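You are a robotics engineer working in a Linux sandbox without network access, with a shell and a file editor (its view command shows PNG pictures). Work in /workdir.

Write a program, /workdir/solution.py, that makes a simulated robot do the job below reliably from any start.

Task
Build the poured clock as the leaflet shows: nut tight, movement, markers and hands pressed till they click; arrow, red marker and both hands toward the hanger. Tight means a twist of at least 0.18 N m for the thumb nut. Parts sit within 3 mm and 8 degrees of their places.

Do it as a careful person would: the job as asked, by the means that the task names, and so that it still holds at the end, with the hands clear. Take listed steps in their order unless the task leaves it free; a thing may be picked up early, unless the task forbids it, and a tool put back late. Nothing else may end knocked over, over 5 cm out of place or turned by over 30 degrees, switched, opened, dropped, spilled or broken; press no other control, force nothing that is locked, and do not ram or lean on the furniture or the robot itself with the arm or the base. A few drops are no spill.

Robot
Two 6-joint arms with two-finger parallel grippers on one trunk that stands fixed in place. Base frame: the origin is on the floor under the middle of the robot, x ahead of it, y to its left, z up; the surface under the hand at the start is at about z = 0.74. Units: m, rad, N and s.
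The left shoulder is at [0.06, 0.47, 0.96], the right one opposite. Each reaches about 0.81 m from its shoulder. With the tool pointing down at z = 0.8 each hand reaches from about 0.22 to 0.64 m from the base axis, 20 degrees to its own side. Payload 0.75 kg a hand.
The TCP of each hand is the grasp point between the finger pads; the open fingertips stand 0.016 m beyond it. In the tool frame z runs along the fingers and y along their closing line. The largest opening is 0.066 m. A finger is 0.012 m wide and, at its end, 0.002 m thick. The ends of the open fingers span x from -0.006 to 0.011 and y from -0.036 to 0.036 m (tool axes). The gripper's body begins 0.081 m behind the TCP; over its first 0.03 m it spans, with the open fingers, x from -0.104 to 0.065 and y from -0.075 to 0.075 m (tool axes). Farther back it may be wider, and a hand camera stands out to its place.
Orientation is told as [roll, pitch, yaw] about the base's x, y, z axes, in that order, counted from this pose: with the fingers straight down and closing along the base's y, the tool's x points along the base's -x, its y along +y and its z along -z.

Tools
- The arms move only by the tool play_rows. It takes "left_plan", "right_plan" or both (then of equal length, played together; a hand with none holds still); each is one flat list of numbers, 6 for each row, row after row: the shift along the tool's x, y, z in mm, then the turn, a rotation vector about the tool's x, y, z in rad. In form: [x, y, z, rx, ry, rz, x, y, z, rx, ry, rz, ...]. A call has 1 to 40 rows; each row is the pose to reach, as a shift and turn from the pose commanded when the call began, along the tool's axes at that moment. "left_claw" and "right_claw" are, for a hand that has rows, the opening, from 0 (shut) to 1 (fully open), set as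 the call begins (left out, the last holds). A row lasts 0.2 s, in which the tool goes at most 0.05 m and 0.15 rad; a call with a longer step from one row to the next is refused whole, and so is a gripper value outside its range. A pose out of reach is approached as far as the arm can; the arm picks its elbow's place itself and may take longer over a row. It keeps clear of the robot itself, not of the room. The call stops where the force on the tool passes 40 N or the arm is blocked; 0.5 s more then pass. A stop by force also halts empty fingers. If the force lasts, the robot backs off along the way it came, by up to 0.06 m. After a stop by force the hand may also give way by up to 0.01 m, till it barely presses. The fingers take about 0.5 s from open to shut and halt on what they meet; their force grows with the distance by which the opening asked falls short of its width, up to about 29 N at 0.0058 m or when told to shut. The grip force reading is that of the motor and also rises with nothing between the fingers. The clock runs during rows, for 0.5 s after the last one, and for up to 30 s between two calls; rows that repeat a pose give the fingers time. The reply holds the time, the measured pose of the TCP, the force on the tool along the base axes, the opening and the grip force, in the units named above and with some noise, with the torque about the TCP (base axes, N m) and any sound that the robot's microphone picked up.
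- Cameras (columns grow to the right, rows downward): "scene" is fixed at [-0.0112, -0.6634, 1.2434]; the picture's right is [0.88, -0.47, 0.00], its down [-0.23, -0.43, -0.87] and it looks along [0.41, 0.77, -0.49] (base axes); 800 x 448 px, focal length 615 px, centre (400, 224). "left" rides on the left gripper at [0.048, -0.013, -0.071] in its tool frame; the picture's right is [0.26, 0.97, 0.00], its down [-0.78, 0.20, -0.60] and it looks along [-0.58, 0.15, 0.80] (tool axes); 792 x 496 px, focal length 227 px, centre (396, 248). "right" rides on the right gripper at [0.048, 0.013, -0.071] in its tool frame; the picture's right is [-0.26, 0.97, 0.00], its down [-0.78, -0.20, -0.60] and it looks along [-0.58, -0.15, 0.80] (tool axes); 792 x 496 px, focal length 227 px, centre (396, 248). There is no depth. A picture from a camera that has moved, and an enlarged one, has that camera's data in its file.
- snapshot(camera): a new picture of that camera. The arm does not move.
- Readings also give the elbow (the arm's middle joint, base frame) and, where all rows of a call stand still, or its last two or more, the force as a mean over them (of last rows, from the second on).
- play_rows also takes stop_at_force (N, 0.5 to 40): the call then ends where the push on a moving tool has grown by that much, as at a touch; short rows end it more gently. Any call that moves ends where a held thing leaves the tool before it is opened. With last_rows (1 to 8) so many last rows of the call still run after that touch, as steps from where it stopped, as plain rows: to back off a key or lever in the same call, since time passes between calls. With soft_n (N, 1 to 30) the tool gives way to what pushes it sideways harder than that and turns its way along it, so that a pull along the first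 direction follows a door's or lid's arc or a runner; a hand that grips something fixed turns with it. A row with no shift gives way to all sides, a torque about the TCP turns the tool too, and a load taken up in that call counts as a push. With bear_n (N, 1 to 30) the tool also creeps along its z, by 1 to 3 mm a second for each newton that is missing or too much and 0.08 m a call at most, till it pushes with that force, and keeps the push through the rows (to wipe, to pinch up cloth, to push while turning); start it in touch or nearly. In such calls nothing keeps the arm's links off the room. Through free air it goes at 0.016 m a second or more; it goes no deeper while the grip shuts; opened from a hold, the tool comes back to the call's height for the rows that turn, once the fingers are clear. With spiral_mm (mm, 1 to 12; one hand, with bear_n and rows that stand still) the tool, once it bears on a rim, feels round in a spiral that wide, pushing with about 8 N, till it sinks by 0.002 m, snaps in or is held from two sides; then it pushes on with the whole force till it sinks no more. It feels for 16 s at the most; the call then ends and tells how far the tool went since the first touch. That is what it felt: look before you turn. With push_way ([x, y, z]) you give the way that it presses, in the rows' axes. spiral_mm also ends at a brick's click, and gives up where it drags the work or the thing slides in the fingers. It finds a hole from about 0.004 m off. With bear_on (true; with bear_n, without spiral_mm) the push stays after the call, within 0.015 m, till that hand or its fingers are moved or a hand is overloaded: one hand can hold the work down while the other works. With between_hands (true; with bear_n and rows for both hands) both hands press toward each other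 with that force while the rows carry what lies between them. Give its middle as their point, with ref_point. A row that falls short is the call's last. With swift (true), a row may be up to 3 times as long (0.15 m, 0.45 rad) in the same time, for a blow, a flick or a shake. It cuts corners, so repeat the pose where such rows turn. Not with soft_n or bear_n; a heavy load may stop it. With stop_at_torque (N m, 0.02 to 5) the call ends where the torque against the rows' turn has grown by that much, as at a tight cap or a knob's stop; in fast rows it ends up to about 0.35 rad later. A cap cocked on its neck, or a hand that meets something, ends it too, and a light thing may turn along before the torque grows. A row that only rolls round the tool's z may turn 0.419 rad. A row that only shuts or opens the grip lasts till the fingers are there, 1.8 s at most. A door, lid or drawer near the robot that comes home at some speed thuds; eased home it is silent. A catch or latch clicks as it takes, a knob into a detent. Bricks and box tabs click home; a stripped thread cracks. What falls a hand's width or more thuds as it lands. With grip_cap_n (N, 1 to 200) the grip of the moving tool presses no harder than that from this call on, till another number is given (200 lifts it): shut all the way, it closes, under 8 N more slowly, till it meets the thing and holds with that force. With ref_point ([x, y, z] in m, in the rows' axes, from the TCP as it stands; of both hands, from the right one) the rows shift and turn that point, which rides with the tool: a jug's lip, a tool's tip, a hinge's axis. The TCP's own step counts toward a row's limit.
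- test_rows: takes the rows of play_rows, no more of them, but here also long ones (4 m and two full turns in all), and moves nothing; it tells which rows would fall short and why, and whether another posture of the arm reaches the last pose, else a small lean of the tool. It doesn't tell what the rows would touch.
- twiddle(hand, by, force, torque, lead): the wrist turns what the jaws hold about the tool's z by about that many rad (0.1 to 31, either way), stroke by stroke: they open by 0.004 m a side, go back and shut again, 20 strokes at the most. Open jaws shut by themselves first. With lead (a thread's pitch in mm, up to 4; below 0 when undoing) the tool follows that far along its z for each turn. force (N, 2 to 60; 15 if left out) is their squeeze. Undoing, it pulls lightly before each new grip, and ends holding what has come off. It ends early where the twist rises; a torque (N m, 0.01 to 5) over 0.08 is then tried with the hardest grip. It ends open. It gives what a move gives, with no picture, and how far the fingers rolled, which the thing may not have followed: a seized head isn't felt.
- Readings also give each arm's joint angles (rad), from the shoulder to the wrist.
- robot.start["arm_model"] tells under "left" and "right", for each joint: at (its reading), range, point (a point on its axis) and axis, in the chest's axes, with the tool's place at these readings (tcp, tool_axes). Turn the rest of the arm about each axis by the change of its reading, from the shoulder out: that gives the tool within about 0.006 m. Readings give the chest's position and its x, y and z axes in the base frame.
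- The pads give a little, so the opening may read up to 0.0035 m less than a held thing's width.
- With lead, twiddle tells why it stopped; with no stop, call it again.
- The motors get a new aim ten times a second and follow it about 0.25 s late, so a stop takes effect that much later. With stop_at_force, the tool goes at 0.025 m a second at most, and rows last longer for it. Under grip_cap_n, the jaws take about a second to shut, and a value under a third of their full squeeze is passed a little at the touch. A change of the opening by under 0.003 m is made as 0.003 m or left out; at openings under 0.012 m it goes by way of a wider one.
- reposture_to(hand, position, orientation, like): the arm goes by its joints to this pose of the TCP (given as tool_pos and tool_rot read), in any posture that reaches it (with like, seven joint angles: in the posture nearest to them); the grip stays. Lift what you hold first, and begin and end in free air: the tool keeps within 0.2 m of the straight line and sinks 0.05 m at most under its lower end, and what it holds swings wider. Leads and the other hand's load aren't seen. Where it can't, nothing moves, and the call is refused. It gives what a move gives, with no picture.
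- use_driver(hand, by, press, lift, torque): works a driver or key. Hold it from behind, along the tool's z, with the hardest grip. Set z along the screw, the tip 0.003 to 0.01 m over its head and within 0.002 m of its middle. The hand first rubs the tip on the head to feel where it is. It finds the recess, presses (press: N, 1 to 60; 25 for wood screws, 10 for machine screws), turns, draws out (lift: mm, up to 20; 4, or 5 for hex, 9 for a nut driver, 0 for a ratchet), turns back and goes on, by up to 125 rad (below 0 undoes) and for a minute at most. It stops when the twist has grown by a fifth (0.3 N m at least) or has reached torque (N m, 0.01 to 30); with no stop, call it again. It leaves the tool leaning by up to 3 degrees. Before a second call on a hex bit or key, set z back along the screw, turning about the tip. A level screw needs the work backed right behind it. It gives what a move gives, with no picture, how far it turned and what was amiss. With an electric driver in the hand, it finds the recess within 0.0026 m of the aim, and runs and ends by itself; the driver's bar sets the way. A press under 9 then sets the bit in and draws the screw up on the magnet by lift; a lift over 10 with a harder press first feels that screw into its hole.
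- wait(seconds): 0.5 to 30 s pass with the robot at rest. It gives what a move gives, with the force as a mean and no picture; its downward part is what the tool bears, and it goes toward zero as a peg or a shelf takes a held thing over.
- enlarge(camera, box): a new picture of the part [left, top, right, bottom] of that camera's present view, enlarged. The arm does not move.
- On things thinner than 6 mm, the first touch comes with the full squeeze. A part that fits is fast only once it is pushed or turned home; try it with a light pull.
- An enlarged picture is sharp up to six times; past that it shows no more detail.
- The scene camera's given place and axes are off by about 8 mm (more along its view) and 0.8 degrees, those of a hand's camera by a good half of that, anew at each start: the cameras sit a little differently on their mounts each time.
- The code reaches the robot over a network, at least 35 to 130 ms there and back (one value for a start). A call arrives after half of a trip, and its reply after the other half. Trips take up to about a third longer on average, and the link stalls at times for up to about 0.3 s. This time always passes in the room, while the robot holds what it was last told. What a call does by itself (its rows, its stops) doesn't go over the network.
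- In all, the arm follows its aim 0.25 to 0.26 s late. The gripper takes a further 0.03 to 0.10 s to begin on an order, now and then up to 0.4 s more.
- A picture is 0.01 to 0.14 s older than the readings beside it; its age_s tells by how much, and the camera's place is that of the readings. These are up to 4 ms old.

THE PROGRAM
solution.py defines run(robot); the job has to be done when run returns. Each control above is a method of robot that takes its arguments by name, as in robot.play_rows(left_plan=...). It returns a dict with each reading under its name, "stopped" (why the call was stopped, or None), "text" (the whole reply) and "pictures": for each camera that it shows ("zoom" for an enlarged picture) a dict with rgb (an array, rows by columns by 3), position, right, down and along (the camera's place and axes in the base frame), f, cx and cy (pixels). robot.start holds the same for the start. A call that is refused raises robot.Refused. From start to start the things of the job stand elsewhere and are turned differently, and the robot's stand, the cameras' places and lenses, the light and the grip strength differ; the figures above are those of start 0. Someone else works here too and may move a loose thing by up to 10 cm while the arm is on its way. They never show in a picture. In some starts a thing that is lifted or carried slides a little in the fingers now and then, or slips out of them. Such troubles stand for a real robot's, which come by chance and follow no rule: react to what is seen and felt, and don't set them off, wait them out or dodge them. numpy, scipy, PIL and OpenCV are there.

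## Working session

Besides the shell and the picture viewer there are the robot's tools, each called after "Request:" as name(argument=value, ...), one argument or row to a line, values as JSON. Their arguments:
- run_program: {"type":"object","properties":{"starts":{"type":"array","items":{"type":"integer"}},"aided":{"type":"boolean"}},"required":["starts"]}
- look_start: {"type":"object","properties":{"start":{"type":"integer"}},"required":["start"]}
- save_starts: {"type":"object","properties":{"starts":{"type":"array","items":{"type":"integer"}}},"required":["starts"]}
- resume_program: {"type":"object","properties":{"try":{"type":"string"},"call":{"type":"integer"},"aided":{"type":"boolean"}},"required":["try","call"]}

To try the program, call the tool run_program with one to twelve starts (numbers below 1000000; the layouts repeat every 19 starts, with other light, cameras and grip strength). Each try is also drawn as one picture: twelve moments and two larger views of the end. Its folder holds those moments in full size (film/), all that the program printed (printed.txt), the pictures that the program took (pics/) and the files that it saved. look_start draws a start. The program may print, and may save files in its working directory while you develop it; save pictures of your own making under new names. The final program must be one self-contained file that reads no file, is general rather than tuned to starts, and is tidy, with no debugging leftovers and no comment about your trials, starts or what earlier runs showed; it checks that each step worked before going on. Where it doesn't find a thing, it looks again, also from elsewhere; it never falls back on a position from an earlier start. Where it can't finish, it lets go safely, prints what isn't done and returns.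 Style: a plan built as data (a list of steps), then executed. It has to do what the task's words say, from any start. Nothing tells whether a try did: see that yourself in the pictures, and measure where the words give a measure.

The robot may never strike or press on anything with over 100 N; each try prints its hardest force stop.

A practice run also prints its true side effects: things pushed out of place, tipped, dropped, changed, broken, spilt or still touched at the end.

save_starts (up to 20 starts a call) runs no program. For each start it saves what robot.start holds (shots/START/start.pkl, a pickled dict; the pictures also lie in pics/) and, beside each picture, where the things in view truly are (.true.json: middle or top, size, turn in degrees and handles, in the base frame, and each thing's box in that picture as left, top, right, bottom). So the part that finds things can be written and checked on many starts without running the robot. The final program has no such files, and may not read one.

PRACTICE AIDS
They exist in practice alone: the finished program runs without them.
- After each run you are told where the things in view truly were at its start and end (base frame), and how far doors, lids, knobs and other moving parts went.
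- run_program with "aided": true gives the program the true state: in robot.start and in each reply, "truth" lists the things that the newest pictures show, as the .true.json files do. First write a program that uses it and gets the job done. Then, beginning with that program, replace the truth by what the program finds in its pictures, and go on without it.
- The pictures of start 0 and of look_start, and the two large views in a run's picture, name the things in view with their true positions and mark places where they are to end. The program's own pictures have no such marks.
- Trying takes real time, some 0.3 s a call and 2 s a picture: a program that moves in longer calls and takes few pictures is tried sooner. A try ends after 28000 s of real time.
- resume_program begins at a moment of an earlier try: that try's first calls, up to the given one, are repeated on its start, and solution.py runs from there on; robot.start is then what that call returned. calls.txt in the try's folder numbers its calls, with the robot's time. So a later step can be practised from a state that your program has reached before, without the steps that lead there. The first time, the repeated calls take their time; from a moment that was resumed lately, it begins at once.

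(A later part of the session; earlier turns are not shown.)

```bash
cd /workdir && wc -l src/*.py dev/*.py && cat build.sh && cat src/a_geom.py && cat src/e_arm.py
```

```text
   115 src/a_geom.py
   305 src/c_view.py
   195 src/d1_dial.py
   154 src/d2_things.py
   325 src/e_arm.py
   238 src/f_cell.py
   232 src/g_steps.py
   260 src/h_parts.py
    49 src/z_plan.py
    27 dev/band.py
    72 dev/base.py
    22 dev/dims.py
    19 dev/e1.py
    24 dev/e2.py
    18 dev/e3.py
    35 dev/e4.py
    15 dev/e5.py
    20 dev/e6.py
   179 dev/harness.py
    22 dev/off.py
    16 dev/t1.py
    30 dev/t2.py
    14 dev/t3.py
    21 dev/t4.py
    13 dev/t5.py
    31 dev/viz.py
     3 dev/x.py
    17 dev/x1.py
    16 dev/x10.py
    21 dev/x11.py
    12 dev/x12.py
    14 dev/x13.py
    30 dev/x14.py
    41 dev/x2.py
    16 dev/x3.py
    24 dev/x4.py
    26 dev/x5.py
    17 dev/x6.py
    26 dev/x7.py
    15 dev/x8.py
    17 dev/x9.py
  2746 total
#!/bin/bash
# ./build.sh            -> final solution.py
# ./build.sh dev/x.py   -> solution.py with harness + experiment
cd /workdir
if [ -z "$1" ]; then cat src/*.py > solution.py; else cat src/*.py dev/harness.py "$@" > solution.py; fi
python3 -m py_compile solution.py && wc -l solution.py
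"""Builds the poured clock with two soft arms, guided by the cameras on the hands."""
import cv2
import numpy as np
from scipy.spatial.transform import Rotation

MM = 0.001
DEG = np.pi / 180
UP = np.array([0.0, 0.0, 1.0])
TOOL_DOWN = np.diag([-1.0, 1.0, -1.0])


class Trouble(Exception):
    """Something did not go as it should; the step may be tried again."""


class Snag(Trouble):
    """The fingers were stopped by something beside the thing that they were to take."""


# ---------------------------------------------------------------- geometry

def turn(vector):
    return cv2.Rodrigues(np.asarray(vector, float))[0]


def turn_z(angle):
    return turn([0.0, 0.0, angle])


def turn_of(matrix):
    return Rotation.from_matrix(matrix).as_rotvec()


def frame(rotation=np.eye(3), place=(0.0, 0.0, 0.0)):
    pose = np.eye(4)
    pose[:3, :3], pose[:3, 3] = rotation, place
    return pose


def inverse(pose):
    return frame(pose[:3, :3].T, -pose[:3, :3].T @ pose[:3, 3])


def apply(pose, points):
    return np.asarray(points) @ pose[:3, :3].T + pose[:3, 3]


def shifted(pose, shift):
    return frame(pose[:3, :3], pose[:3, 3] + shift)


def raised(pose, height):
    return shifted(pose, height * UP)


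def nudged(pose, step):
    """The pose after a shift and a turn about its own origin, both along the outer axes."""
    return frame(turn(step[3:]) @ pose[:3, :3], pose[:3, 3] + step[:3])


def gap(pose, goal):
    """The step that nudges pose into goal."""
    return np.r_[goal[:3, 3] - pose[:3, 3], turn_of(goal[:3, :3] @ pose[:3, :3].T)]


def heading(pose):
    return np.arctan2(pose[1, 0], pose[0, 0])


def tilt(pose):
    return np.arccos(np.clip(pose[2, 2], -1, 1))


def level(place, angle=0.0):
    return frame(turn_z(angle), place)


def levelled(pose, height):
    return level([pose[0, 3], pose[1, 3], height], heading(pose))


def level_at(pose):
    return levelled(pose, pose[2, 3])


def wrap(angle):
    return (angle + np.pi) % (2 * np.pi) - np.pi


def bearing(vector):
    return np.arctan2(vector[1], vector[0])


def way(angle):
    return np.array([np.cos(angle), np.sin(angle), 0.0])


def length(vector):
    return np.linalg.norm(vector, axis=-1)


def cross_matrix(v):
    return np.array([[0, -v[2], v[1]], [v[2], 0, -v[0]], [-v[1], v[0], 0]])


def lever(offset):
    """Maps a shift and turn at one point to the shift and turn at a point offset from it."""
    matrix = np.eye(6)
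    matrix[:3, 3:] = -cross_matrix(offset)
    return matrix


def in_axes(rotation):
    return np.kron(np.eye(2), rotation)


# ---------------------------------------------------------------- the arms

MOVING = [0, 1, 3, 4, 5, 6]
FINE = [1, 3, 4, 5]


class Chain:
    """The kinematics that the robot states for one arm."""

    def __init__(self, model, chest):
        self.zero = np.array(model["at"])[MOVING]
        self.limits = np.array(model["range"])[MOVING]
        self.points = apply(chest, np.array(model["point"])[MOVING])
        axes = np.array(model["axis"])[MOVING] @ chest[:3, :3].T
        self.axes = axes / length(axes)[:, None]
        self.end = chest @ frame(Rotation.from_matrix(np.array(model["tool_axes"]).T).as_matrix(), model["tcp"])

    def forward(self, joints):
        """The tool's pose and its rates of change with the joints."""
        pose, axes, points = np.eye(4), [], []
        for axis, point, angle in zip(self.axes, self.points, joints - self.zero):
            axes.append(pose[:3, :3] @ axis)
            points.append(pose[:3, :3] @ point + pose[:3, 3])
            rotation = turn(axis * angle)
            pose = pose @ frame(rotation, point - rotation @ point)
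        pose = pose @ self.end
        return pose, np.hstack([np.cross(axes, pose[:3, 3] - np.array(points)), axes]).T

    def solve(self, goal, joints):
        """Joint angles near the given ones that bring the tool to goal, and whether they do."""
        joints = joints.copy()
        for _ in range(40):
            pose, rates = self.forward(joints)
            miss = gap(pose, goal)
            if np.abs(miss).max() < 1e-5:
                return joints, True
            step = np.linalg.solve(rates.T @ rates + 1e-5 * np.eye(6), rates.T @ miss)
            joints += step * min(1.0, 0.4 / np.abs(step).max())
            joints[2] = max(joints[2], 0.05)
        return joints, False


def read_pose(reply, side):
    rotation = Rotation.from_euler("xyz", reply[side + "_tool_rot"]).as_matrix() @ TOOL_DOWN
    return frame(rotation, reply[side + "_tool_pos"])


def picture_pose(picture):
    axes = np.array([picture["right"], picture["down"], picture["along"]]).T
    return frame(Rotation.from_matrix(axes).as_matrix(), picture["position"])


class Arm:
    """One arm: its self-calibration, its friction model and its moves, all in true room coordinates."""

    FULL_OPENING = 0.066
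    STIFFNESS = np.array([43, 265, 227, 10.4, 37, 10.4])
    # Spread of the unknowns: joint offsets, shift of the arm, play between flange and fingers.
    ERROR_SPREAD = np.array([0.02] * 3 + [0.07] * 3 + [0.008] * 3 + [0.0007] * 3 + [0.005] * 3)

    def __init__(self, robot, side, link):
        start = robot.start
        self.side, self.link = side, link
        self.chain = Chain(start["arm_model"][side], frame(np.array(start["chest axes"]).T, start["chest position"]))
        self.shoulder = self.chain.points[1]
        self.errors = np.zeros(15)
        self.sightings = []
        self.take_reading(start)
        self.mount = inverse(read_pose(start, side)) @ picture_pose(start["pictures"][side])
        self.nominal_mount = self.mount
        self.focal = start["pictures"][side]["f"]
        self.picture_size = np.array(start["pictures"][side]["rgb"].shape[1::-1])
        self.command = None
        self.droop = np.array([0, 0.042, 0.035, 0, 0, 0])
        self.wander = np.zeros(6)

    def take_reading(self, reply):
        self.joints = self.chain.solve(read_pose(reply, self.side), np.array(reply[self.side + "_joint angles"])[MOVING])[0]
        self.opening = reply[self.side + "_width"]
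        self.twist = reply[self.side + "_ft_torque"][2]

    # ----- true kinematics

    def tool_at(self, joints):
        pose = self.chain.forward(joints + self.errors[:6])[0]
        return shifted(pose, self.errors[6:9]) @ nudged(np.eye(4), self.errors[9:])

    @property
    def tool(self):
        return self.tool_at(self.joints)

    def joints_for(self, tool, near):
        flange = shifted(tool @ inverse(nudged(np.eye(4), self.errors[9:])), -self.errors[6:9])
        joints, solved = self.chain.solve(flange, near + self.errors[:6])
        return joints - self.errors[:6], solved

    def posture(self, tool):
        """Joint angles for a tool pose with the elbow up, or None if it is out of comfortable reach."""
        wrist = tool[:3, 3] - 0.2 * tool[:3, 2] - self.shoulder
        if not 0.17 < length(wrist) < 0.592:
            return None
        hand = np.sign(self.chain.axes[0, 2])
        swing = bearing(self.chain.points[4] - self.shoulder)
        seed = np.array([self.chain.zero[0] + hand * wrap(bearing(wrist) - swing), 0.4, 1.5, 0.0, 1.2, 0.0])
        seed[5] = gap(self.tool_at(seed), tool)[3:] @ self.chain.forward(seed)[1][3:, 5]
        joints, solved = self.joints_for(tool, seed)
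        joints[5] = wrap(joints[5])
        inside = (joints > self.chain.limits[:, 0] + 0.15).all() and (joints < self.chain.limits[:, 1] - 0.15).all()
        return joints if solved and inside and joints[4] > 0.2 else None

    def learn(self, sighting, height, name):
        """Refines the calibration with a level thing at a known height; one name means one place."""
        self.sightings.append((name, height, sighting.view.joints, sighting.local, sighting.information))
        places = {label: levelled(self.tool_at(joints) @ self.mount @ local, z) for label, z, joints, local, _ in self.sightings}
        names, places = list(places), list(places.values())
        for _ in range(4):
            size = 15 + 3 * len(names)
            normal = np.diag(np.r_[self.ERROR_SPREAD ** -2.0, np.ones(size - 15)])
            pull = np.r_[-self.errors / self.ERROR_SPREAD ** 2, np.zeros(size - 15)]
            for label, _, joints, local, information in self.sightings:
                k = names.index(label)
                flange, joint_rates = self.chain.forward(joints + self.errors[:6])
                tool = self.tool_at(joints)
                camera = tool @ self.mount
                pose = camera @ local
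                from_tool = lever(pose[:3, 3] - tool[:3, 3])
                rates = np.zeros((6, size))
                rates[:, :15] = np.hstack([from_tool @ joint_rates, np.eye(6)[:, :3], from_tool @ in_axes(flange[:3, :3])])
                rates[[0, 1, 5], 15 + 3 * k + np.arange(3)] = -1
                axes = in_axes(camera[:3, :3])
                doubt = (axes @ np.linalg.inv(information + belief([50] * 6)) @ axes.T
                         + from_tool @ np.linalg.inv(belief([0.4, 0.4, 0.4, 0.15, 0.15, 0.15])) @ from_tool.T)
                miss = gap(pose, places[k])
                weight = np.linalg.inv(doubt)
                if len(self.sightings) > 5:
                    weight /= np.sqrt(1 + miss @ weight @ miss / 20)
                normal += rates.T @ weight @ rates
                pull += rates.T @ weight @ miss
            step = np.linalg.solve(normal, pull)
            self.errors = self.errors + step[:15]
            places = [nudged(p, np.array([x, y, 0, 0, 0, a])) for p, (x, y, a) in zip(places, step[15:].reshape(-1, 3))]

    # ----- pictures

    def look(self, at=None, radius=None):
        """A picture; given a point and a radius, one enlarged around them."""
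        if at is not None:
            seen = apply(inverse(self.tool @ self.mount), at)
            half = max(radius * self.focal * length(seen) / max(seen[2], 0.02) ** 2, self.picture_size[1] / 12)
            half = half * self.picture_size / self.picture_size[1]
            if seen[2] > 0.02 and half[0] < 0.42 * self.picture_size[0]:
                middle = np.clip(seen[:2] / seen[2] * self.focal + self.picture_size / 2, half, self.picture_size - half)
                box = [int(round(v)) for v in (*(middle - half), *(middle + half))]
                return View(self.link("enlarge", camera=self.side, box=box)["pictures"]["zoom"], self)
        return View(self.link("snapshot", camera=self.side)["pictures"][self.side], self)

    # ----- moves

    def rates_at(self, joints, point):
        """How a point of the tool shifts and turns with the joints."""
        pose, rates = self.chain.forward(joints + self.errors[:6])
        return lever(pose[:3, :3] @ point) @ rates

    def sag(self, joints):
        """By how much the command must lead each joint to bear the arm's weight."""
        return self.droop * self.rates_at(joints, [0, 0, -0.2])[2]

    def band(self, joints):
        """Half the width of the band in which friction holds each joint still."""
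        return np.array([4.5, 4 + 23 * abs(self.rates_at(joints, [0, 0, -0.2])[2, 1]), 10, 2.2, 2, 4]) * 0.001

    def anchor(self):
        """Gives the arm an absolute command, so that the commanded pose is known again."""
        pose = self.chain.forward(self.joints + self.sag(self.joints))[0]
        self.link("reposture_to", hand=self.side, position=pose[:3, 3].tolist(),
                  orientation=Rotation.from_matrix(pose[:3, :3] @ TOOL_DOWN).as_euler("xyz").tolist())
        self.command, self.wander = pose, np.zeros(6)

    def play(self, poses, opening=None, **options):
        """Plays commanded poses as rows and tells whether all were in reach; after a stop the commanded pose is not known."""
        commands = [self.command]
        for pose in poses:
            before, step = commands[-1], gap(commands[-1], pose)
            count = int(max(length(step[:3]) / 0.049, length(step[3:]) / 0.148)) + 1
            commands += [nudged(before, step * (k + 1) / count) for k in range(count)]
        for first in range(1, len(commands), 40):
            steps = [in_axes(self.command[:3, :3].T) @ gap(self.command, pose) for pose in commands[first:first + 40]]
            arguments = {self.side + "_plan": (steps / np.repeat([MM, 1], 3)).ravel().tolist(), **options}
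            if opening is not None:
                arguments[self.side + "_claw"] = float(np.clip(opening / self.FULL_OPENING, 0, 1))
            reply = self.link("play_rows", **arguments)
            self.command = commands[first:first + 40][-1]
            if reply["stopped"]:
                self.command = None
                raise Trouble(reply["stopped"])
            if "out of reach" in reply["text"]:
                self.command = None
                return False
        return True

    def follow(self, path, opening=None, free=True, pause=0):
        """Drags the joints along a path against gravity and friction; those with no way to go rest mid-band.

        The motors' aim wanders as the arm moves; in free air, where the joints end tells by how much."""
        if self.command is None:
            self.anchor()
        start, commands = self.joints, [self.command]
        at, side, run, wander = start.copy(), np.zeros(6), np.zeros(6), self.wander
        for joints in path:
            moves = np.abs(joints - at) > 0.0006
            run = np.where(moves, np.abs(joints - at) + run * (np.sign(joints - at) == side), run)
            side, at = np.where(moves, np.sign(joints - at), side), np.where(moves, joints, at)
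            band = self.band(at)
            aim = at + self.sag(at) + wander + side * band
            commands.append(self.chain.forward(aim)[0])
            wander = wander * np.exp(-length(gap(*commands[-2:])[:3]) / 0.06)
        if self.play(commands[1:] + commands[-1:] * pause, opening) and free:
            lead = aim - self.joints - self.sag(self.joints)
            dragged = np.where((side == 0) & (np.abs(self.joints - start) > 0.0015), 0.5 * np.sign(self.joints - start), 0)
            sure = (side != 0) & ((len(path) < 3) | (run > 0.008))
            seen = np.clip(wander, lead - band, lead + band) - dragged * band * [1, 1, 1, 0, 0, 0]
            wander = wander + 0.6 * (np.where(sure, lead - side * band, seen) - wander)
            if len(path) > 4:
                self.droop += np.where(sure & (self.droop > 0), -0.25 * np.clip(wander, -0.006, 0.006), 0)
        self.wander = wander
        if np.abs(wander).max() > 0.02:
            self.command = None

    def path_through(self, goals, pace):
        """Joint angles, one set per row, along straight lines through the goals."""
        path, pose, joints = [], self.tool, self.joints
        for goal in goals:
            step = gap(pose, goal)
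            end = self.posture(goal)
            roll = 0.0
            if end is not None and length(step[3:]) > 1.0:
                roll = end[5] - joints[5]
                roll *= np.sign(self.chain.forward(joints)[1][3:, 5] @ pose[:3, 2])
                step = gap(pose, goal @ frame(turn_z(-roll)))
            count = int(max(length(step[:3]) / pace, (length(step[3:]) + abs(roll)) / 0.125)) + 1
            for share in np.arange(1, count + 1) / count:
                joints, solved = self.joints_for(nudged(pose, step * share) @ frame(turn_z(roll * share)), joints)
                if not solved:
                    raise Trouble(f"the {self.side} arm does not reach that far")
                path.append(joints)
            pose = goal
        return path

    def move(self, *goals, pace=0.04, **options):
        """Moves the tool along straight lines; pace is the longest step of a row."""
        path = self.path_through(goals, pace)
        self.follow(path, pause=int(pace > 0.02 and len(path) > 2), **options)

    def miss(self, goal, point):
        return gap(self.tool @ frame(place=point), goal @ frame(place=point))

    def correction(self, goal, point):
        """The joint step that brings a point of the tool to its place at the goal.

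        Where they can, the shoulder and the wrist do it alone: the other joints then rest mid-band and hold still."""
        rates, miss, step = self.rates_at(self.joints, point), self.miss(goal, point), np.zeros(6)
        step[FINE] = np.linalg.solve(rates[np.ix_([0, 1, 2, 5], FINE)], miss[[0, 1, 2, 5]])
        step[5] *= abs(step[5]) > 0.004
        if length((miss - rates @ step)[3:]) > 2 * DEG:
            return self.joints_for(goal, self.joints)[0] - self.joints
        return step

    def settle(self, goal, point, aside, height):
        """Corrects the pose till a point of the tool is that near to its place at the goal."""
        for _ in range(5):
            miss = self.miss(goal, point)
            if length(miss[:2]) < aside and abs(miss[2]) < height and length(miss[3:]) < 2.5 * DEG:
                return
            before = self.tool
            self.follow([self.joints + self.correction(goal, point)])
            if -miss[2] > height + 2 * MM and gap(self.tool, before)[2] < 0.5 * MM:
                raise Snag("the fingers meet something on their way down")

    def line_up(self, goal, point, height, aside):
        """Hovers about that high, where lowering the shoulder alone brings a point of the tool to its place at the goal."""
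        for attempt in range(9):
            miss, arc = self.miss(goal, point), self.rates_at(self.joints, point)[:3, 1]
            clear = 0.6 * height < -miss[2] < height + 5 * MM
            true = length(miss[:3] - arc * miss[2] / arc[2]) < aside * (1 + attempt / 12)
            if clear and true and abs(miss[5]) < 0.7 * DEG and length(miss[3:]) < 2.5 * DEG:
                return
            step = self.correction(goal, point)
            step[1] += height / arc[2]
            step[1] *= not (clear and abs(step[1]) < 0.007)
            self.follow([self.joints + step])

    def lower(self, goal, point, beyond):
        """Lowers a point of the tool to beyond its height at the goal, by the shoulder alone."""
        drop = apply(goal, point)[2] - beyond - apply(self.tool, point)[2]
        step = np.eye(6)[1] * drop / self.rates_at(self.joints, point)[2, 1]
        self.follow([self.joints + step / 2, self.joints + step], free=False)

    def push(self, point, *forces, toward=None, opening=None):
        """Bears straight down with a point of the tool, with one force after another; the last one stays.

        Given a pose toward which to slide, the wrist urges the point that way."""
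        if self.command is None:
            self.anchor()
        rates, rest = self.rates_at(self.joints, point), self.joints + self.sag(self.joints) + self.wander
        if toward is not None:
            rest[3:5] += 1.5 * np.linalg.solve(rates[:2, 3:5], self.miss(toward, point)[:2])
        bends = np.outer(forces, -rates[2] / self.STIFFNESS)
        bends[:, 1] += self.band(self.joints)[1] * np.tanh(bends[:, 1] / 0.004)
        self.play([self.chain.forward(rest + bend)[0] for bend in bends], opening)

    def roll(self, angle, pace=0.41, **options):
        """Turns the last joint alone, clockwise as the camera sees it; tells whether it was stopped."""
        if self.command is None:
            self.anchor()
        count = int(abs(angle) / pace) + 1
        rows = [v for k in range(count) for v in (0.0, 0.0, 0.0, 0.0, 0.0, float(angle * (k + 1) / count))]
        stopped = bool(self.link("play_rows", **{self.side + "_plan": rows}, **options)["stopped"])
        self.command = None if stopped else self.command @ frame(turn_z(angle))
        return stopped

    def grip(self, opening, **options):
        if self.command is None:
            self.anchor()
        self.play([self.command], opening, **options)
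```

```bash
cd /workdir && cat src/f_cell.py
```

```text
# ---------------------------------------------------------------- the work cell

TRAVEL = 0.845
CARRY = 0.817
PADS = np.array([PAD_MIDDLE, 0, TIP])
TIPS = np.array([0, 0, TIP])


def hand_pose(point, angle, pitch=0.0, lean=0.0):
    """Tool pose with the middle of the pads' ends at a point.

    The camera looks toward angle; pitch swings the fingers that way and lean rolls them to its left."""
    rotation = turn_z(angle) @ turn([0, -pitch, 0]) @ turn([lean, 0, 0]) @ TOOL_DOWN
    return frame(rotation, point - rotation @ PADS)


def outward(arm, point):
    return bearing(point - arm.shoulder)


def viewing_pose(arm, target, distance, twist=0.0, pitch=0.0):
    """A reachable tool pose from which the camera sees the target clear of the fingers."""
    for swing in sorted(np.arange(0, 70, 5) * DEG, key=lambda swing: abs(swing - pitch)):
        rotation = turn_z(outward(arm, target)) @ turn([0, -swing, 0]) @ turn_z(twist) @ TOOL_DOWN
        pose = frame(rotation, target - rotation @ (arm.mount[:3, 3] + distance * np.array([-0.16, 0, 0.99])))
        if arm.posture(pose) is not None:
            return pose
    raise Trouble(f"the {arm.side} arm cannot look there")


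def travel(arm, *goals, height=TRAVEL, **options):
    """Goes to the first goal over everything on the table, then on through the others."""
    def lifted(pose):
        return raised(pose, max(0.0, height - apply(pose, TIPS)[2]))

    here, there = arm.tool, goals[0]
    near = length((there - here)[:2, 3]) < 0.015 and length(gap(here, there)[3:]) < 0.3
    route = [] if near else [lifted(pose) for pose in (here, there) if lifted(pose)[2, 3] > pose[2, 3] + 1 * MM]
    arm.move(*route, *goals, **options)


class Load:
    """A thing in an arm's fingers, and where it was taken from."""

    def __init__(self, arm, name, shape, height, origin):
        self.arm, self.name, self.shape, self.height, self.origin = arm, name, shape, height, origin
        self.held = self.taken = inverse(arm.tool) @ origin
        self.width = arm.opening

    @property
    def pose(self):
        return self.arm.tool @ self.held

    @property
    def point(self):
        return self.held[:3, 3]

    def tool_for(self, place):
        return place @ inverse(self.held)

    def height_over(self, place):
        return (self.pose[:3, 3] - place[:3, 3]) @ place[:3, 2]

    def refit(self, view):
        """Measures anew how the thing sits in the fingers."""
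        camera = inverse(self.arm.mount)
        start, expected = camera @ self.held, camera @ self.taken
        best = None
        for spread, slack in (([2, 1, 1.5, 1, 2, 4], 2 * MM), ([4, 1, 4, 2, 12, 10], 5 * MM)):
            seen = fit_outline(view, self.shape, start, expected, belief(spread, camera[:3, :3]), slack)
            if best is None or seen.quality > best.quality + 0.1:
                best = seen
            if best.quality > 0.7:
                break
        if best.quality < 0.45 or self.arm.opening < self.width - 3 * MM:
            raise Trouble(f"the {self.name} does not sit right in the fingers")
        self.held = best.in_hand
        return best


class Cell:
    """The robot, and what is known about the things on its table."""

    def __init__(self, robot):
        self.robot = robot
        self.left, self.right = self.arms = [Arm(robot, side, self.link) for side in ("left", "right")]
        self.clicks = 0
        self.pattern = self.load = None
        self.dial = self.case = self.tray_edge = None
        self.parts, self.spots, self.snags = [], [], []
        self.troubled, self.fallen = False, None

    def link(self, name, **arguments):
        try:
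            reply = getattr(self.robot, name)(**arguments)
        except self.robot.Refused as refusal:
            raise Trouble(f"{name} was refused: {refusal}") from None
        for arm in self.arms:
            if arm.side + "_tool_pos" in reply:
                arm.take_reading(reply)
        self.clicks += any(sound in str(reply.get("heard")) for sound in ("click", "snap"))
        return reply

    def park(self, arm):
        place = np.array([0.33, arm.shoulder[1] * 0.9, 0.95])
        if length(apply(arm.tool, TIPS) - place) > 0.03:
            travel(arm, hand_pose(place, outward(arm, place)))

    def use(self, arm):
        """Takes the other arm out of this one's way."""
        self.park(self.left if arm is self.right else self.right)
        return arm

    def search(self, arm, name, spots, height, places, fit, size):
        """Looks from above at one spot after another till the thing is found and fitted."""
        for x, y in spots if self.fallen is None else [self.fallen[:2, 3], *spots]:
            spot = np.array([x, y, height])
            travel(arm, viewing_pose(arm, spot, 0.31))
            for place in places(arm.look(), spot, 0.25)[:2]:
                for twist, pitch in ((0, 0), (1.2, 0), (0, 0.5)):
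                    try:
                        travel(arm, viewing_pose(arm, place, 0.17 + 1.4 * size, twist, pitch))
                    except Trouble:
                        continue
                    view = arm.look(place, size + 0.03)
                    nearer = places(view, place, size + 0.08)
                    if not len(nearer):
                        break
                    place = nearer[0]
                    seen = fit(view, place)
                    if seen:
                        return seen
        raise Trouble(f"the {name} is not to be found")

    def let_go(self, arm, opening, rise=0.035):
        arm.grip(opening)
        self.load = None
        arm.move(raised(arm.tool, rise), pace=0.02)

    def put_down(self, place):
        load = self.load
        travel(load.arm, load.tool_for(raised(place, 15 * MM)), height=CARRY + max(0.0, apply(load.arm.tool, TIPS)[2] - load.pose[2, 3]))
        load.arm.move(load.tool_for(place), pace=0.005, free=False)
        self.let_go(load.arm, load.width + 14 * MM)

    def recover(self):
        """Puts back what is held, or notes where it was lost, and lifts both hands clear."""
        if self.load and self.load.arm.opening < self.load.width - 3 * MM:
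            self.fallen = self.load.pose
        elif self.load:
            try:
                self.put_down(self.load.origin)
            except Trouble as trouble:
                print(f"the {self.load.name} could not be put back: {trouble}")
        self.load = None
        for arm in self.arms:
            low = TRAVEL - apply(arm.tool, TIPS)[2]
            if low > 0.005:
                self.let_go(arm, max(arm.opening + 10 * MM, 0.03), low)


def approach(arm, guess, grasp_for, hovers, opening, locate, height=TRAVEL):
    """Comes down over a thing by stages and looks at each whether it is where it was last seen; gives its pose."""
    for _ in range(4):
        for hover in hovers:
            travel(arm, raised(grasp_for(guess), hover), height=height, opening=opening)
            before, guess = guess, locate(guess)
            if length((guess - before)[:2, 3]) > 6 * MM:
                break
        else:
            arm.settle(raised(grasp_for(guess), hover), PADS, 3 * MM, 5 * MM)
            return guess
    raise Trouble("the thing does not stay in its place")


def take(arm, grasp, width, squeeze=FULL_GRIP):
    """Goes down onto a grasp and shuts the fingers; checks that they hold something of that width."""
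    arm.move(raised(grasp, 1 * MM), pace=0.012)
    arm.settle(grasp, PADS, 1.5 * MM, 1.2 * MM)
    arm.push(PADS, 0)
    arm.grip(0, grip_cap_n=squeeze)
    if not -3.5 * MM < arm.opening - width < 1.5 * MM:
        arm.grip(width + 12 * MM)
        raise Trouble("the fingers missed what they were to take")


def feel_in(load, seat, mouth, aside):
    """Lowers the load onto a pin or socket whose mouth is that high over the seat; lifts it off again unless it sinks in."""
    arm, goal = load.arm, load.tool_for(shifted(seat, mouth * UP + aside))
    arm.line_up(goal, load.point, 3 * MM, 0.5 * MM)
    arm.lower(goal, load.point, 4 * MM)
    if load.height_over(seat) > mouth - 2.8 * MM and length(arm.miss(goal, load.point)[:2]) < 2 * MM:
        arm.push(load.point, 4, 8, toward=goal)
    if load.height_over(seat) < mouth - 2 * MM:
        return True
    arm.lower(goal, load.point, -6 * MM)
    return False


def press_home(cell, look, mouth):
    """Feels the load into its seat, presses it till it clicks and lets go; look gives the seat's pose."""
    load, arm, clicks = cell.load, cell.load.arm, cell.clicks

    def press(point, *forces):
        for force in forces:
            arm.push(point, 0.3 * force, 0.65 * force, force, force, 0.5 * force, 0)
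            if cell.clicks > clicks:
                return True
        return False

    for attempt in range(16):
        seat = look()
        aside = 0.4 * MM * np.sqrt(max(attempt - 2, 0)) * way(2.4 * attempt)
        if feel_in(load, seat, mouth, aside) or cell.clicks > clicks:
            break
    else:
        raise Trouble(f"the {load.name} does not find its seat")
    clicked, top = press(load.point, 20, 28), raised(levelled(load.pose, seat[2, 3]), load.height + 1 * MM)
    cell.let_go(arm, load.width + 14 * MM, 0.035 if clicked else load.height + 8 * MM)
    if not clicked:
        corner = PADS + [np.clip(-0.04 * arm.tool[2, 0], -5 * MM, 5 * MM), 0, 0]
        goal = shifted(arm.tool, top[:3, 3] - apply(arm.tool, corner))
        arm.grip(load.width / 2)
        arm.line_up(goal, corner, 4 * MM, 1 * MM)
        arm.lower(goal, corner, 4 * MM)
        clicked = press(corner, 22, 32)
        arm.move(raised(arm.tool, 0.03), pace=0.02)
    if not clicked:
        raise Trouble(f"the {load.name} does not click home")


def rocking(arm, place, high, low):
    """Poses from one height over a place down to another, to and fro, so that a hole slips over the spindle's steps."""
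    heights = np.linspace(high, low, 7)
    sway = 2.5 * MM * way(outward(arm, place[:3, 3]))
    return [shifted(place, height * UP + side * sway) for height, side in zip(heights, (0, 1, -1, 1, -1, 1, 0))]
```

```bash
cd /workdir && cat src/g_steps.py src/z_plan.py
```

```text
# ---------------------------------------------------------------- the case, the movement and the dial

WORK = 0.33


def find_cameras(cell):
    """Measures where each camera sits on its gripper."""
    for arm in cell.arms:
        arm.mount = find_mount(View(cell.robot.start["pictures"][arm.side], arm), arm.nominal_mount)[0]


def calibrate(cell, arm, height, views):
    """Learns an arm's errors from views of the dial, each given by distance, twist and pitch."""
    for view in views:
        travel(arm, viewing_pose(arm, cell.dial[:3, 3], *view))
        seen = cell.pattern.find(arm.look(cell.dial[:3, 3], 1.3 * DIAL_RADIUS), cell.dial, (20, 20, 15, 6, 6, 20))
        if not seen:
            arm.sightings.clear()
            raise Trouble("the dial is not to be seen")
        arm.learn(seen, height, "dial")
        cell.pattern.add(seen)
        cell.dial = levelled(seen.pose, height)


def find_dial(cell):
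    spots = [(0.45, 0.40), (0.45, 0.22), (0.42, 0.55), (0.45, 0.0)]
    return cell.search(cell.use(cell.left), "dial", spots, STAND_FACE, dial_places, fit_dial, DIAL_RADIUS)


def study_dial(cell):
    """Learns the dial's pattern, and from it the left arm's errors."""
    seen = find_dial(cell)
    cell.pattern = Pattern(seen)
    cell.left.learn(seen, STAND_FACE, "dial")
    cell.dial = levelled(seen.pose, STAND_FACE)
    calibrate(cell, cell.left, STAND_FACE, [(0.17, 0, 0), (0.17, 1.6, 0), (0.17, -1.6, 0), (0.2, 0, 0.5)])


def locator(arm, name, shape, places, fit, size):
    """A function that finds a thing again from where the arm stands."""
    def locate(guess):
        view = arm.look(guess[:3, 3], size)
        seen = fit_placed(view, shape, guess, [4, 4, 3, 1, 1, 3], 4 * MM)
        if seen.quality > 0.7 and seen.count > 60:
            return level_at(seen.pose)
        view = arm.look()
        for place in places(view, guess[:3, 3], size + 0.1)[:2]:
            seen = fit(view, place)
            if seen:
                return level_at(seen.pose)
        raise Trouble(f"the {name} is no longer where it was")
    return locate


def find_case(cell):
    spots = [(0.42, 0.10), (0.40, -0.05), (0.36, 0.25), (0.52, 0.10)]
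    if cell.case is not None:
        spots.insert(0, cell.case[:2, 3])
    cell.case = level_at(cell.search(cell.use(cell.left), "case", spots, TABLE, case_places, fit_case, 0.11).pose)


def tray_edge(cell):
    """Where (y) the tray of small parts begins, on the line across the table on which the clock is to stand."""
    arm, y = cell.left, cell.case[1, 3]
    spot = np.array([WORK + 0.04, y - 0.08, TRAY])
    travel(arm, viewing_pose(arm, spot, 0.33, -outward(arm, spot)), opening=arm.FULL_OPENING)
    plan = Plan(arm.look(), spot, 0.3, 3 * MM)
    band = plan.valid & (np.abs(plan.points[..., 0] - WORK) < 0.05) & (length(plan.points - cell.case[:3, 3]) > 0.09)
    table = plan.colours[band & (np.abs(plan.points[..., 1] - y) < 0.12)]
    against = plan.colours - np.median(table[table[:, 0] >= np.median(table[:, 0])], 0)
    tray = plan.points[(band & (against[..., 0] < -0.12) & (against @ WARM < -0.04)).sum(1) > 12, 0, 1]
    if not (tray < y).any():
        raise Trouble("the tray of small parts is not to be seen")
    return tray[tray < y].max()


def place_case(cell):
    """Sets the case where both arms reach it, with its hanger away from the robot."""
    arm = cell.use(cell.left)
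    find_case(cell)
    if cell.tray_edge is None:
        cell.tray_edge = tray_edge(cell)
    goal = level([WORK, max(cell.tray_edge + 0.105, -0.02), TABLE], 25 * DEG)

    def route(case, spot):
        """The hand's poses while it takes the case by its wall at a spot and moves it."""
        grasp = hand_pose(0.0705 * way(spot[0]) + 0.011 * UP, spot[0] + spot[1])
        middle, swing = [WORK + 0.02, goal[1, 3] + 0.05, TABLE], wrap(heading(goal) - heading(case))
        stations = [level(middle, heading(case) + swing * share) for share in np.linspace(0, 1, int(abs(swing) / 0.3) + 2)]
        return [pose @ grasp for pose in (case, *(raised(pose, 0.016) for pose in (case, *stations, goal)), goal)]

    def effort(spot):
        postures = [arm.posture(pose) for pose in route(cell.case, spot)]
        if any(joints is None for joints in postures):
            return np.inf
        rolls = np.array([joints[5] for joints in postures])
        return np.abs(rolls).max() + 10 * (np.abs(np.diff(rolls)).max() > np.pi) - 4 * min(joints[2] for joints in postures)

    spot = min(((hour * 30 * DEG, side * np.pi / 2) for hour in range(1, 12) for side in (1, -1)), key=effort)
    locate = locator(arm, "case", CASE, case_places, fit_case, 0.12)
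    cell.case = approach(arm, cell.case, lambda pose: route(pose, spot)[0], [0.08, 0.028], 0.035, locate)
    if effort(spot) == np.inf:
        raise Trouble("the case is out of the hand's reach")
    grasp, *stations, last = route(cell.case, spot)
    take(arm, grasp, 9 * MM)
    arm.move(*stations, pace=0.02, free=False)
    arm.move(last, pace=0.008, free=False)
    cell.let_go(arm, 0.035)
    cell.case = goal
    look_at_case(cell)
    if length(gap(cell.case, goal)[:2]) > 0.02 or abs(gap(cell.case, goal)[5]) > 15 * DEG:
        raise Trouble("the case did not come along")


def look_at_case(cell):
    arm = cell.use(cell.left)
    travel(arm, viewing_pose(arm, cell.case[:3, 3], 0.22))
    try:
        cell.case = locator(arm, "case", CASE, case_places, fit_case, 0.12)(cell.case)
    except Trouble:
        find_case(cell)


def insert_movement(cell):
    arm = cell.use(cell.left)

    def grasp_for(pose):
        return hand_pose(apply(pose, [-5 * MM, 0, 11 * MM]), heading(pose))

    def look():
        view = arm.look()
        covers = loops_of(view, MOVEMENT, cell.load.refit(view).local)
        case = fit_placed(view, CASE, cell.case, [5, 5, 3, 0.3, 0.3, 3], 4 * MM, covers)
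        if case.quality < 0.5:
            raise Trouble("the case is no longer where it was")
        cell.case = level_at(case.pose)
        return raised(cell.case, CASE_FLOOR)

    x, y = cell.dial[:2, 3]
    spots = [(x - 0.16, y), (x - 0.16, y - 0.15), (x - 0.16, y + 0.15), (0.4, 0.1)]
    if cell.troubled:
        look_at_case(cell)
    pose = level_at(cell.search(arm, "movement", spots, TRAY, movement_places, fit_movement, 0.04).pose)
    locate = locator(arm, "movement", MOVEMENT, movement_places, fit_movement, 0.05)
    pose = approach(arm, pose, grasp_for, [0.06, 0.02], arm.FULL_OPENING, locate)
    take(arm, grasp_for(pose), 56 * MM)
    cell.load = Load(arm, "movement", MOVEMENT, 18 * MM, pose)
    travel(arm, cell.load.tool_for(raised(cell.case, 0.033)), height=0.79)
    press_home(cell, look, 6.7 * MM)


def look_at_dial(cell, arm):
    """Finds the dial again by its pattern, wherever it has got to."""
    def fit(view, place):
        return cell.pattern.find(view, level(place, heading(cell.dial)), (20, 20, 20, 8, 8, 30))

    place = cell.dial[:3, 3]
    travel(cell.use(arm), viewing_pose(arm, apply(cell.dial, [0.02, 0, 0]), 0.22))
    seen = fit(arm.look(apply(cell.dial, [0.015, 0, 0]), 0.125), place)
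    if not seen:
        spots = [place[:2], cell.case[:2, 3], (0.42, 0.25), (0.45, 0.40)]
        seen = cell.search(arm, "dial", spots, TABLE + FACE, dial_places, fit, DIAL_RADIUS)
    cell.dial = seen.pose
    return seen.view


def dial_lies_right(cell):
    """The dial lies flat only with its key in the case's notch, and then its twelve points to the hanger."""
    view = look_at_dial(cell, cell.left)
    if length((cell.dial - cell.case)[:2, 3]) > 0.03:
        return False
    under = level([*cell.dial[:2, 3], cell.case[2, 3]], heading(cell.case))
    rim = loops_of(view, [Piece(drum(100, -6, 0, 72))], inverse(view.pose) @ cell.dial)
    hanger = fit_placed(view, HANGER, under, [0.5, 0.5, 0.5, 0.2, 0.2, 5], 5 * MM, rim)
    cell.case = level_at(hanger.pose) if hanger.quality > 0.6 else under
    miss = gap(cell.dial, raised(cell.case, FACE))
    return abs(miss[2]) < 4 * MM and tilt(cell.dial) < 1.1 * DEG and abs(miss[5]) < 5 * DEG


def mount_dial(cell):
    """Takes the dial between its rim and the nine o'clock pin and lowers it over the spindle."""
    arm = cell.use(cell.left)

    def grasp_for(pose):
        return hand_pose(apply(pose, [0, 87.7 * MM, -1.6 * MM]), heading(pose), lean=-18 * DEG)

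    def find(guess, *spread):
        seen = cell.pattern.find(arm.look(), guess, *spread)
        if not seen:
            raise Trouble("the dial is not where it should be")
        cell.dial = seen.pose
        return seen

    def carry(*places, **options):
        arm.move(*map(load.tool_for, places), **options)
        load.held = find(load.pose, (5, 5, 5, 5, 5, 5)).in_hand

    if cell.troubled and dial_lies_right(cell):
        return
    if length((cell.dial - cell.case)[:2, 3]) > 0.17:
        look_at_case(cell)
    seat = raised(cell.case, FACE)
    start = approach(arm, cell.dial, grasp_for, [0.05, 0.016], 0.04, lambda guess: find(guess).pose)
    take(arm, grasp_for(start), 26 * MM)
    cell.load = load = Load(arm, "dial", DIAL, 0.0, start)
    carry(levelled(start, max(start[2, 3] + 0.035, seat[2, 3] + 0.052)), pace=0.015)
    carry(raised(seat, 0.052), pace=0.03)
    for _ in range(4):
        arm.line_up(load.tool_for(raised(seat, 0.033)), load.point, 5 * MM, 0.6 * MM)
        carry(*rocking(arm, seat, 15 * MM, 9.5 * MM), pace=0.004, free=False)
        if load.height_over(seat) < 11.8 * MM:
            break
        carry(raised(seat, 0.04), pace=0.01)
    else:
        raise Trouble("the dial does not go over the spindle")
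    carry(raised(seat, -2 * MM), pace=0.003, free=False)
    cell.let_go(arm, 0.04, 0.05)
    if not dial_lies_right(cell):
        raise Trouble("the dial does not lie right on the case")


def align_arms(cell):
    """Learns the right arm's errors from the mounted dial, and makes both arms agree on where it is."""
    arm, place = cell.use(cell.right), cell.dial[:2, 3]
    calibrate(cell, arm, TABLE + FACE, [(0.25, 0, 0), (0.17, 0, 0.5), (0.17, 1.2, 0), (0.17, -1.2, 0)])
    arm.errors[6:8] += place - cell.dial[:2, 3]
    cell.dial[:2, 3] = place
    edge = cell.tray_edge
    cell.spots = [np.array([x, edge + y, TRAY]) for x, y in
                  ((0.36, -0.10), (0.53, -0.10), (0.68, -0.12), (0.30, -0.15), (0.42, -0.28), (0.60, -0.28), (0.52, 0.05))]


# ---------------------------------------------------------------- the plan

PLAN = [
    ("find the cameras on the hands", find_cameras),
    ("study the dial", study_dial),
    ("set the case ready", place_case),
    ("press the movement into the case", insert_movement),
    ("lay the dial on the case", mount_dial),
    ("bring the arms into line", align_arms),
    ("slip on the washer", slip_on, WASHER, 0.0),
    ("slip on the thumb nut", slip_on, NUT, 11.5 * MM),
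    ("tighten the thumb nut", tighten_nut),
    ("press on the red marker", press_marker, RED_MARKER, 12),
    *[(f"press on the brass marker at {hour}", press_marker, BRASS_MARKER, hour) for hour in (9, 6, 3)],
    *[(f"press on the white marker at {hour}", press_marker, WHITE_MARKER, hour) for hour in (10, 8, 11, 7, 1, 5, 2, 4)],
    ("press on the hour hand", press_hand, HOUR_HAND, 14.5 * MM, 9 * MM),
    ("press on the minute hand", press_hand, MINUTE_HAND, 23.6 * MM, 6 * MM),
]
TRIES = 4


def carry_out(cell, name, action, *arguments):
    cell.fallen = None
    for attempt in range(TRIES):
        try:
            cell.troubled = attempt > 0
            action(cell, *arguments)
            return True
        except Trouble as trouble:
            print(f"{name}: {trouble}")
        try:
            cell.recover()
        except Trouble as trouble:
            print(f"{name}: {trouble}")
    return False


def run(robot):
    cell = Cell(robot)
    for number, step in enumerate(PLAN):
        if not carry_out(cell, *step):
            print("Not done:", "; ".join(name for name, *_ in PLAN[number:]))
            break
    else:
        print("The clock is built.")
    for arm in cell.arms:
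        carry_out(cell, "take the hands away", Cell.park, arm)
```

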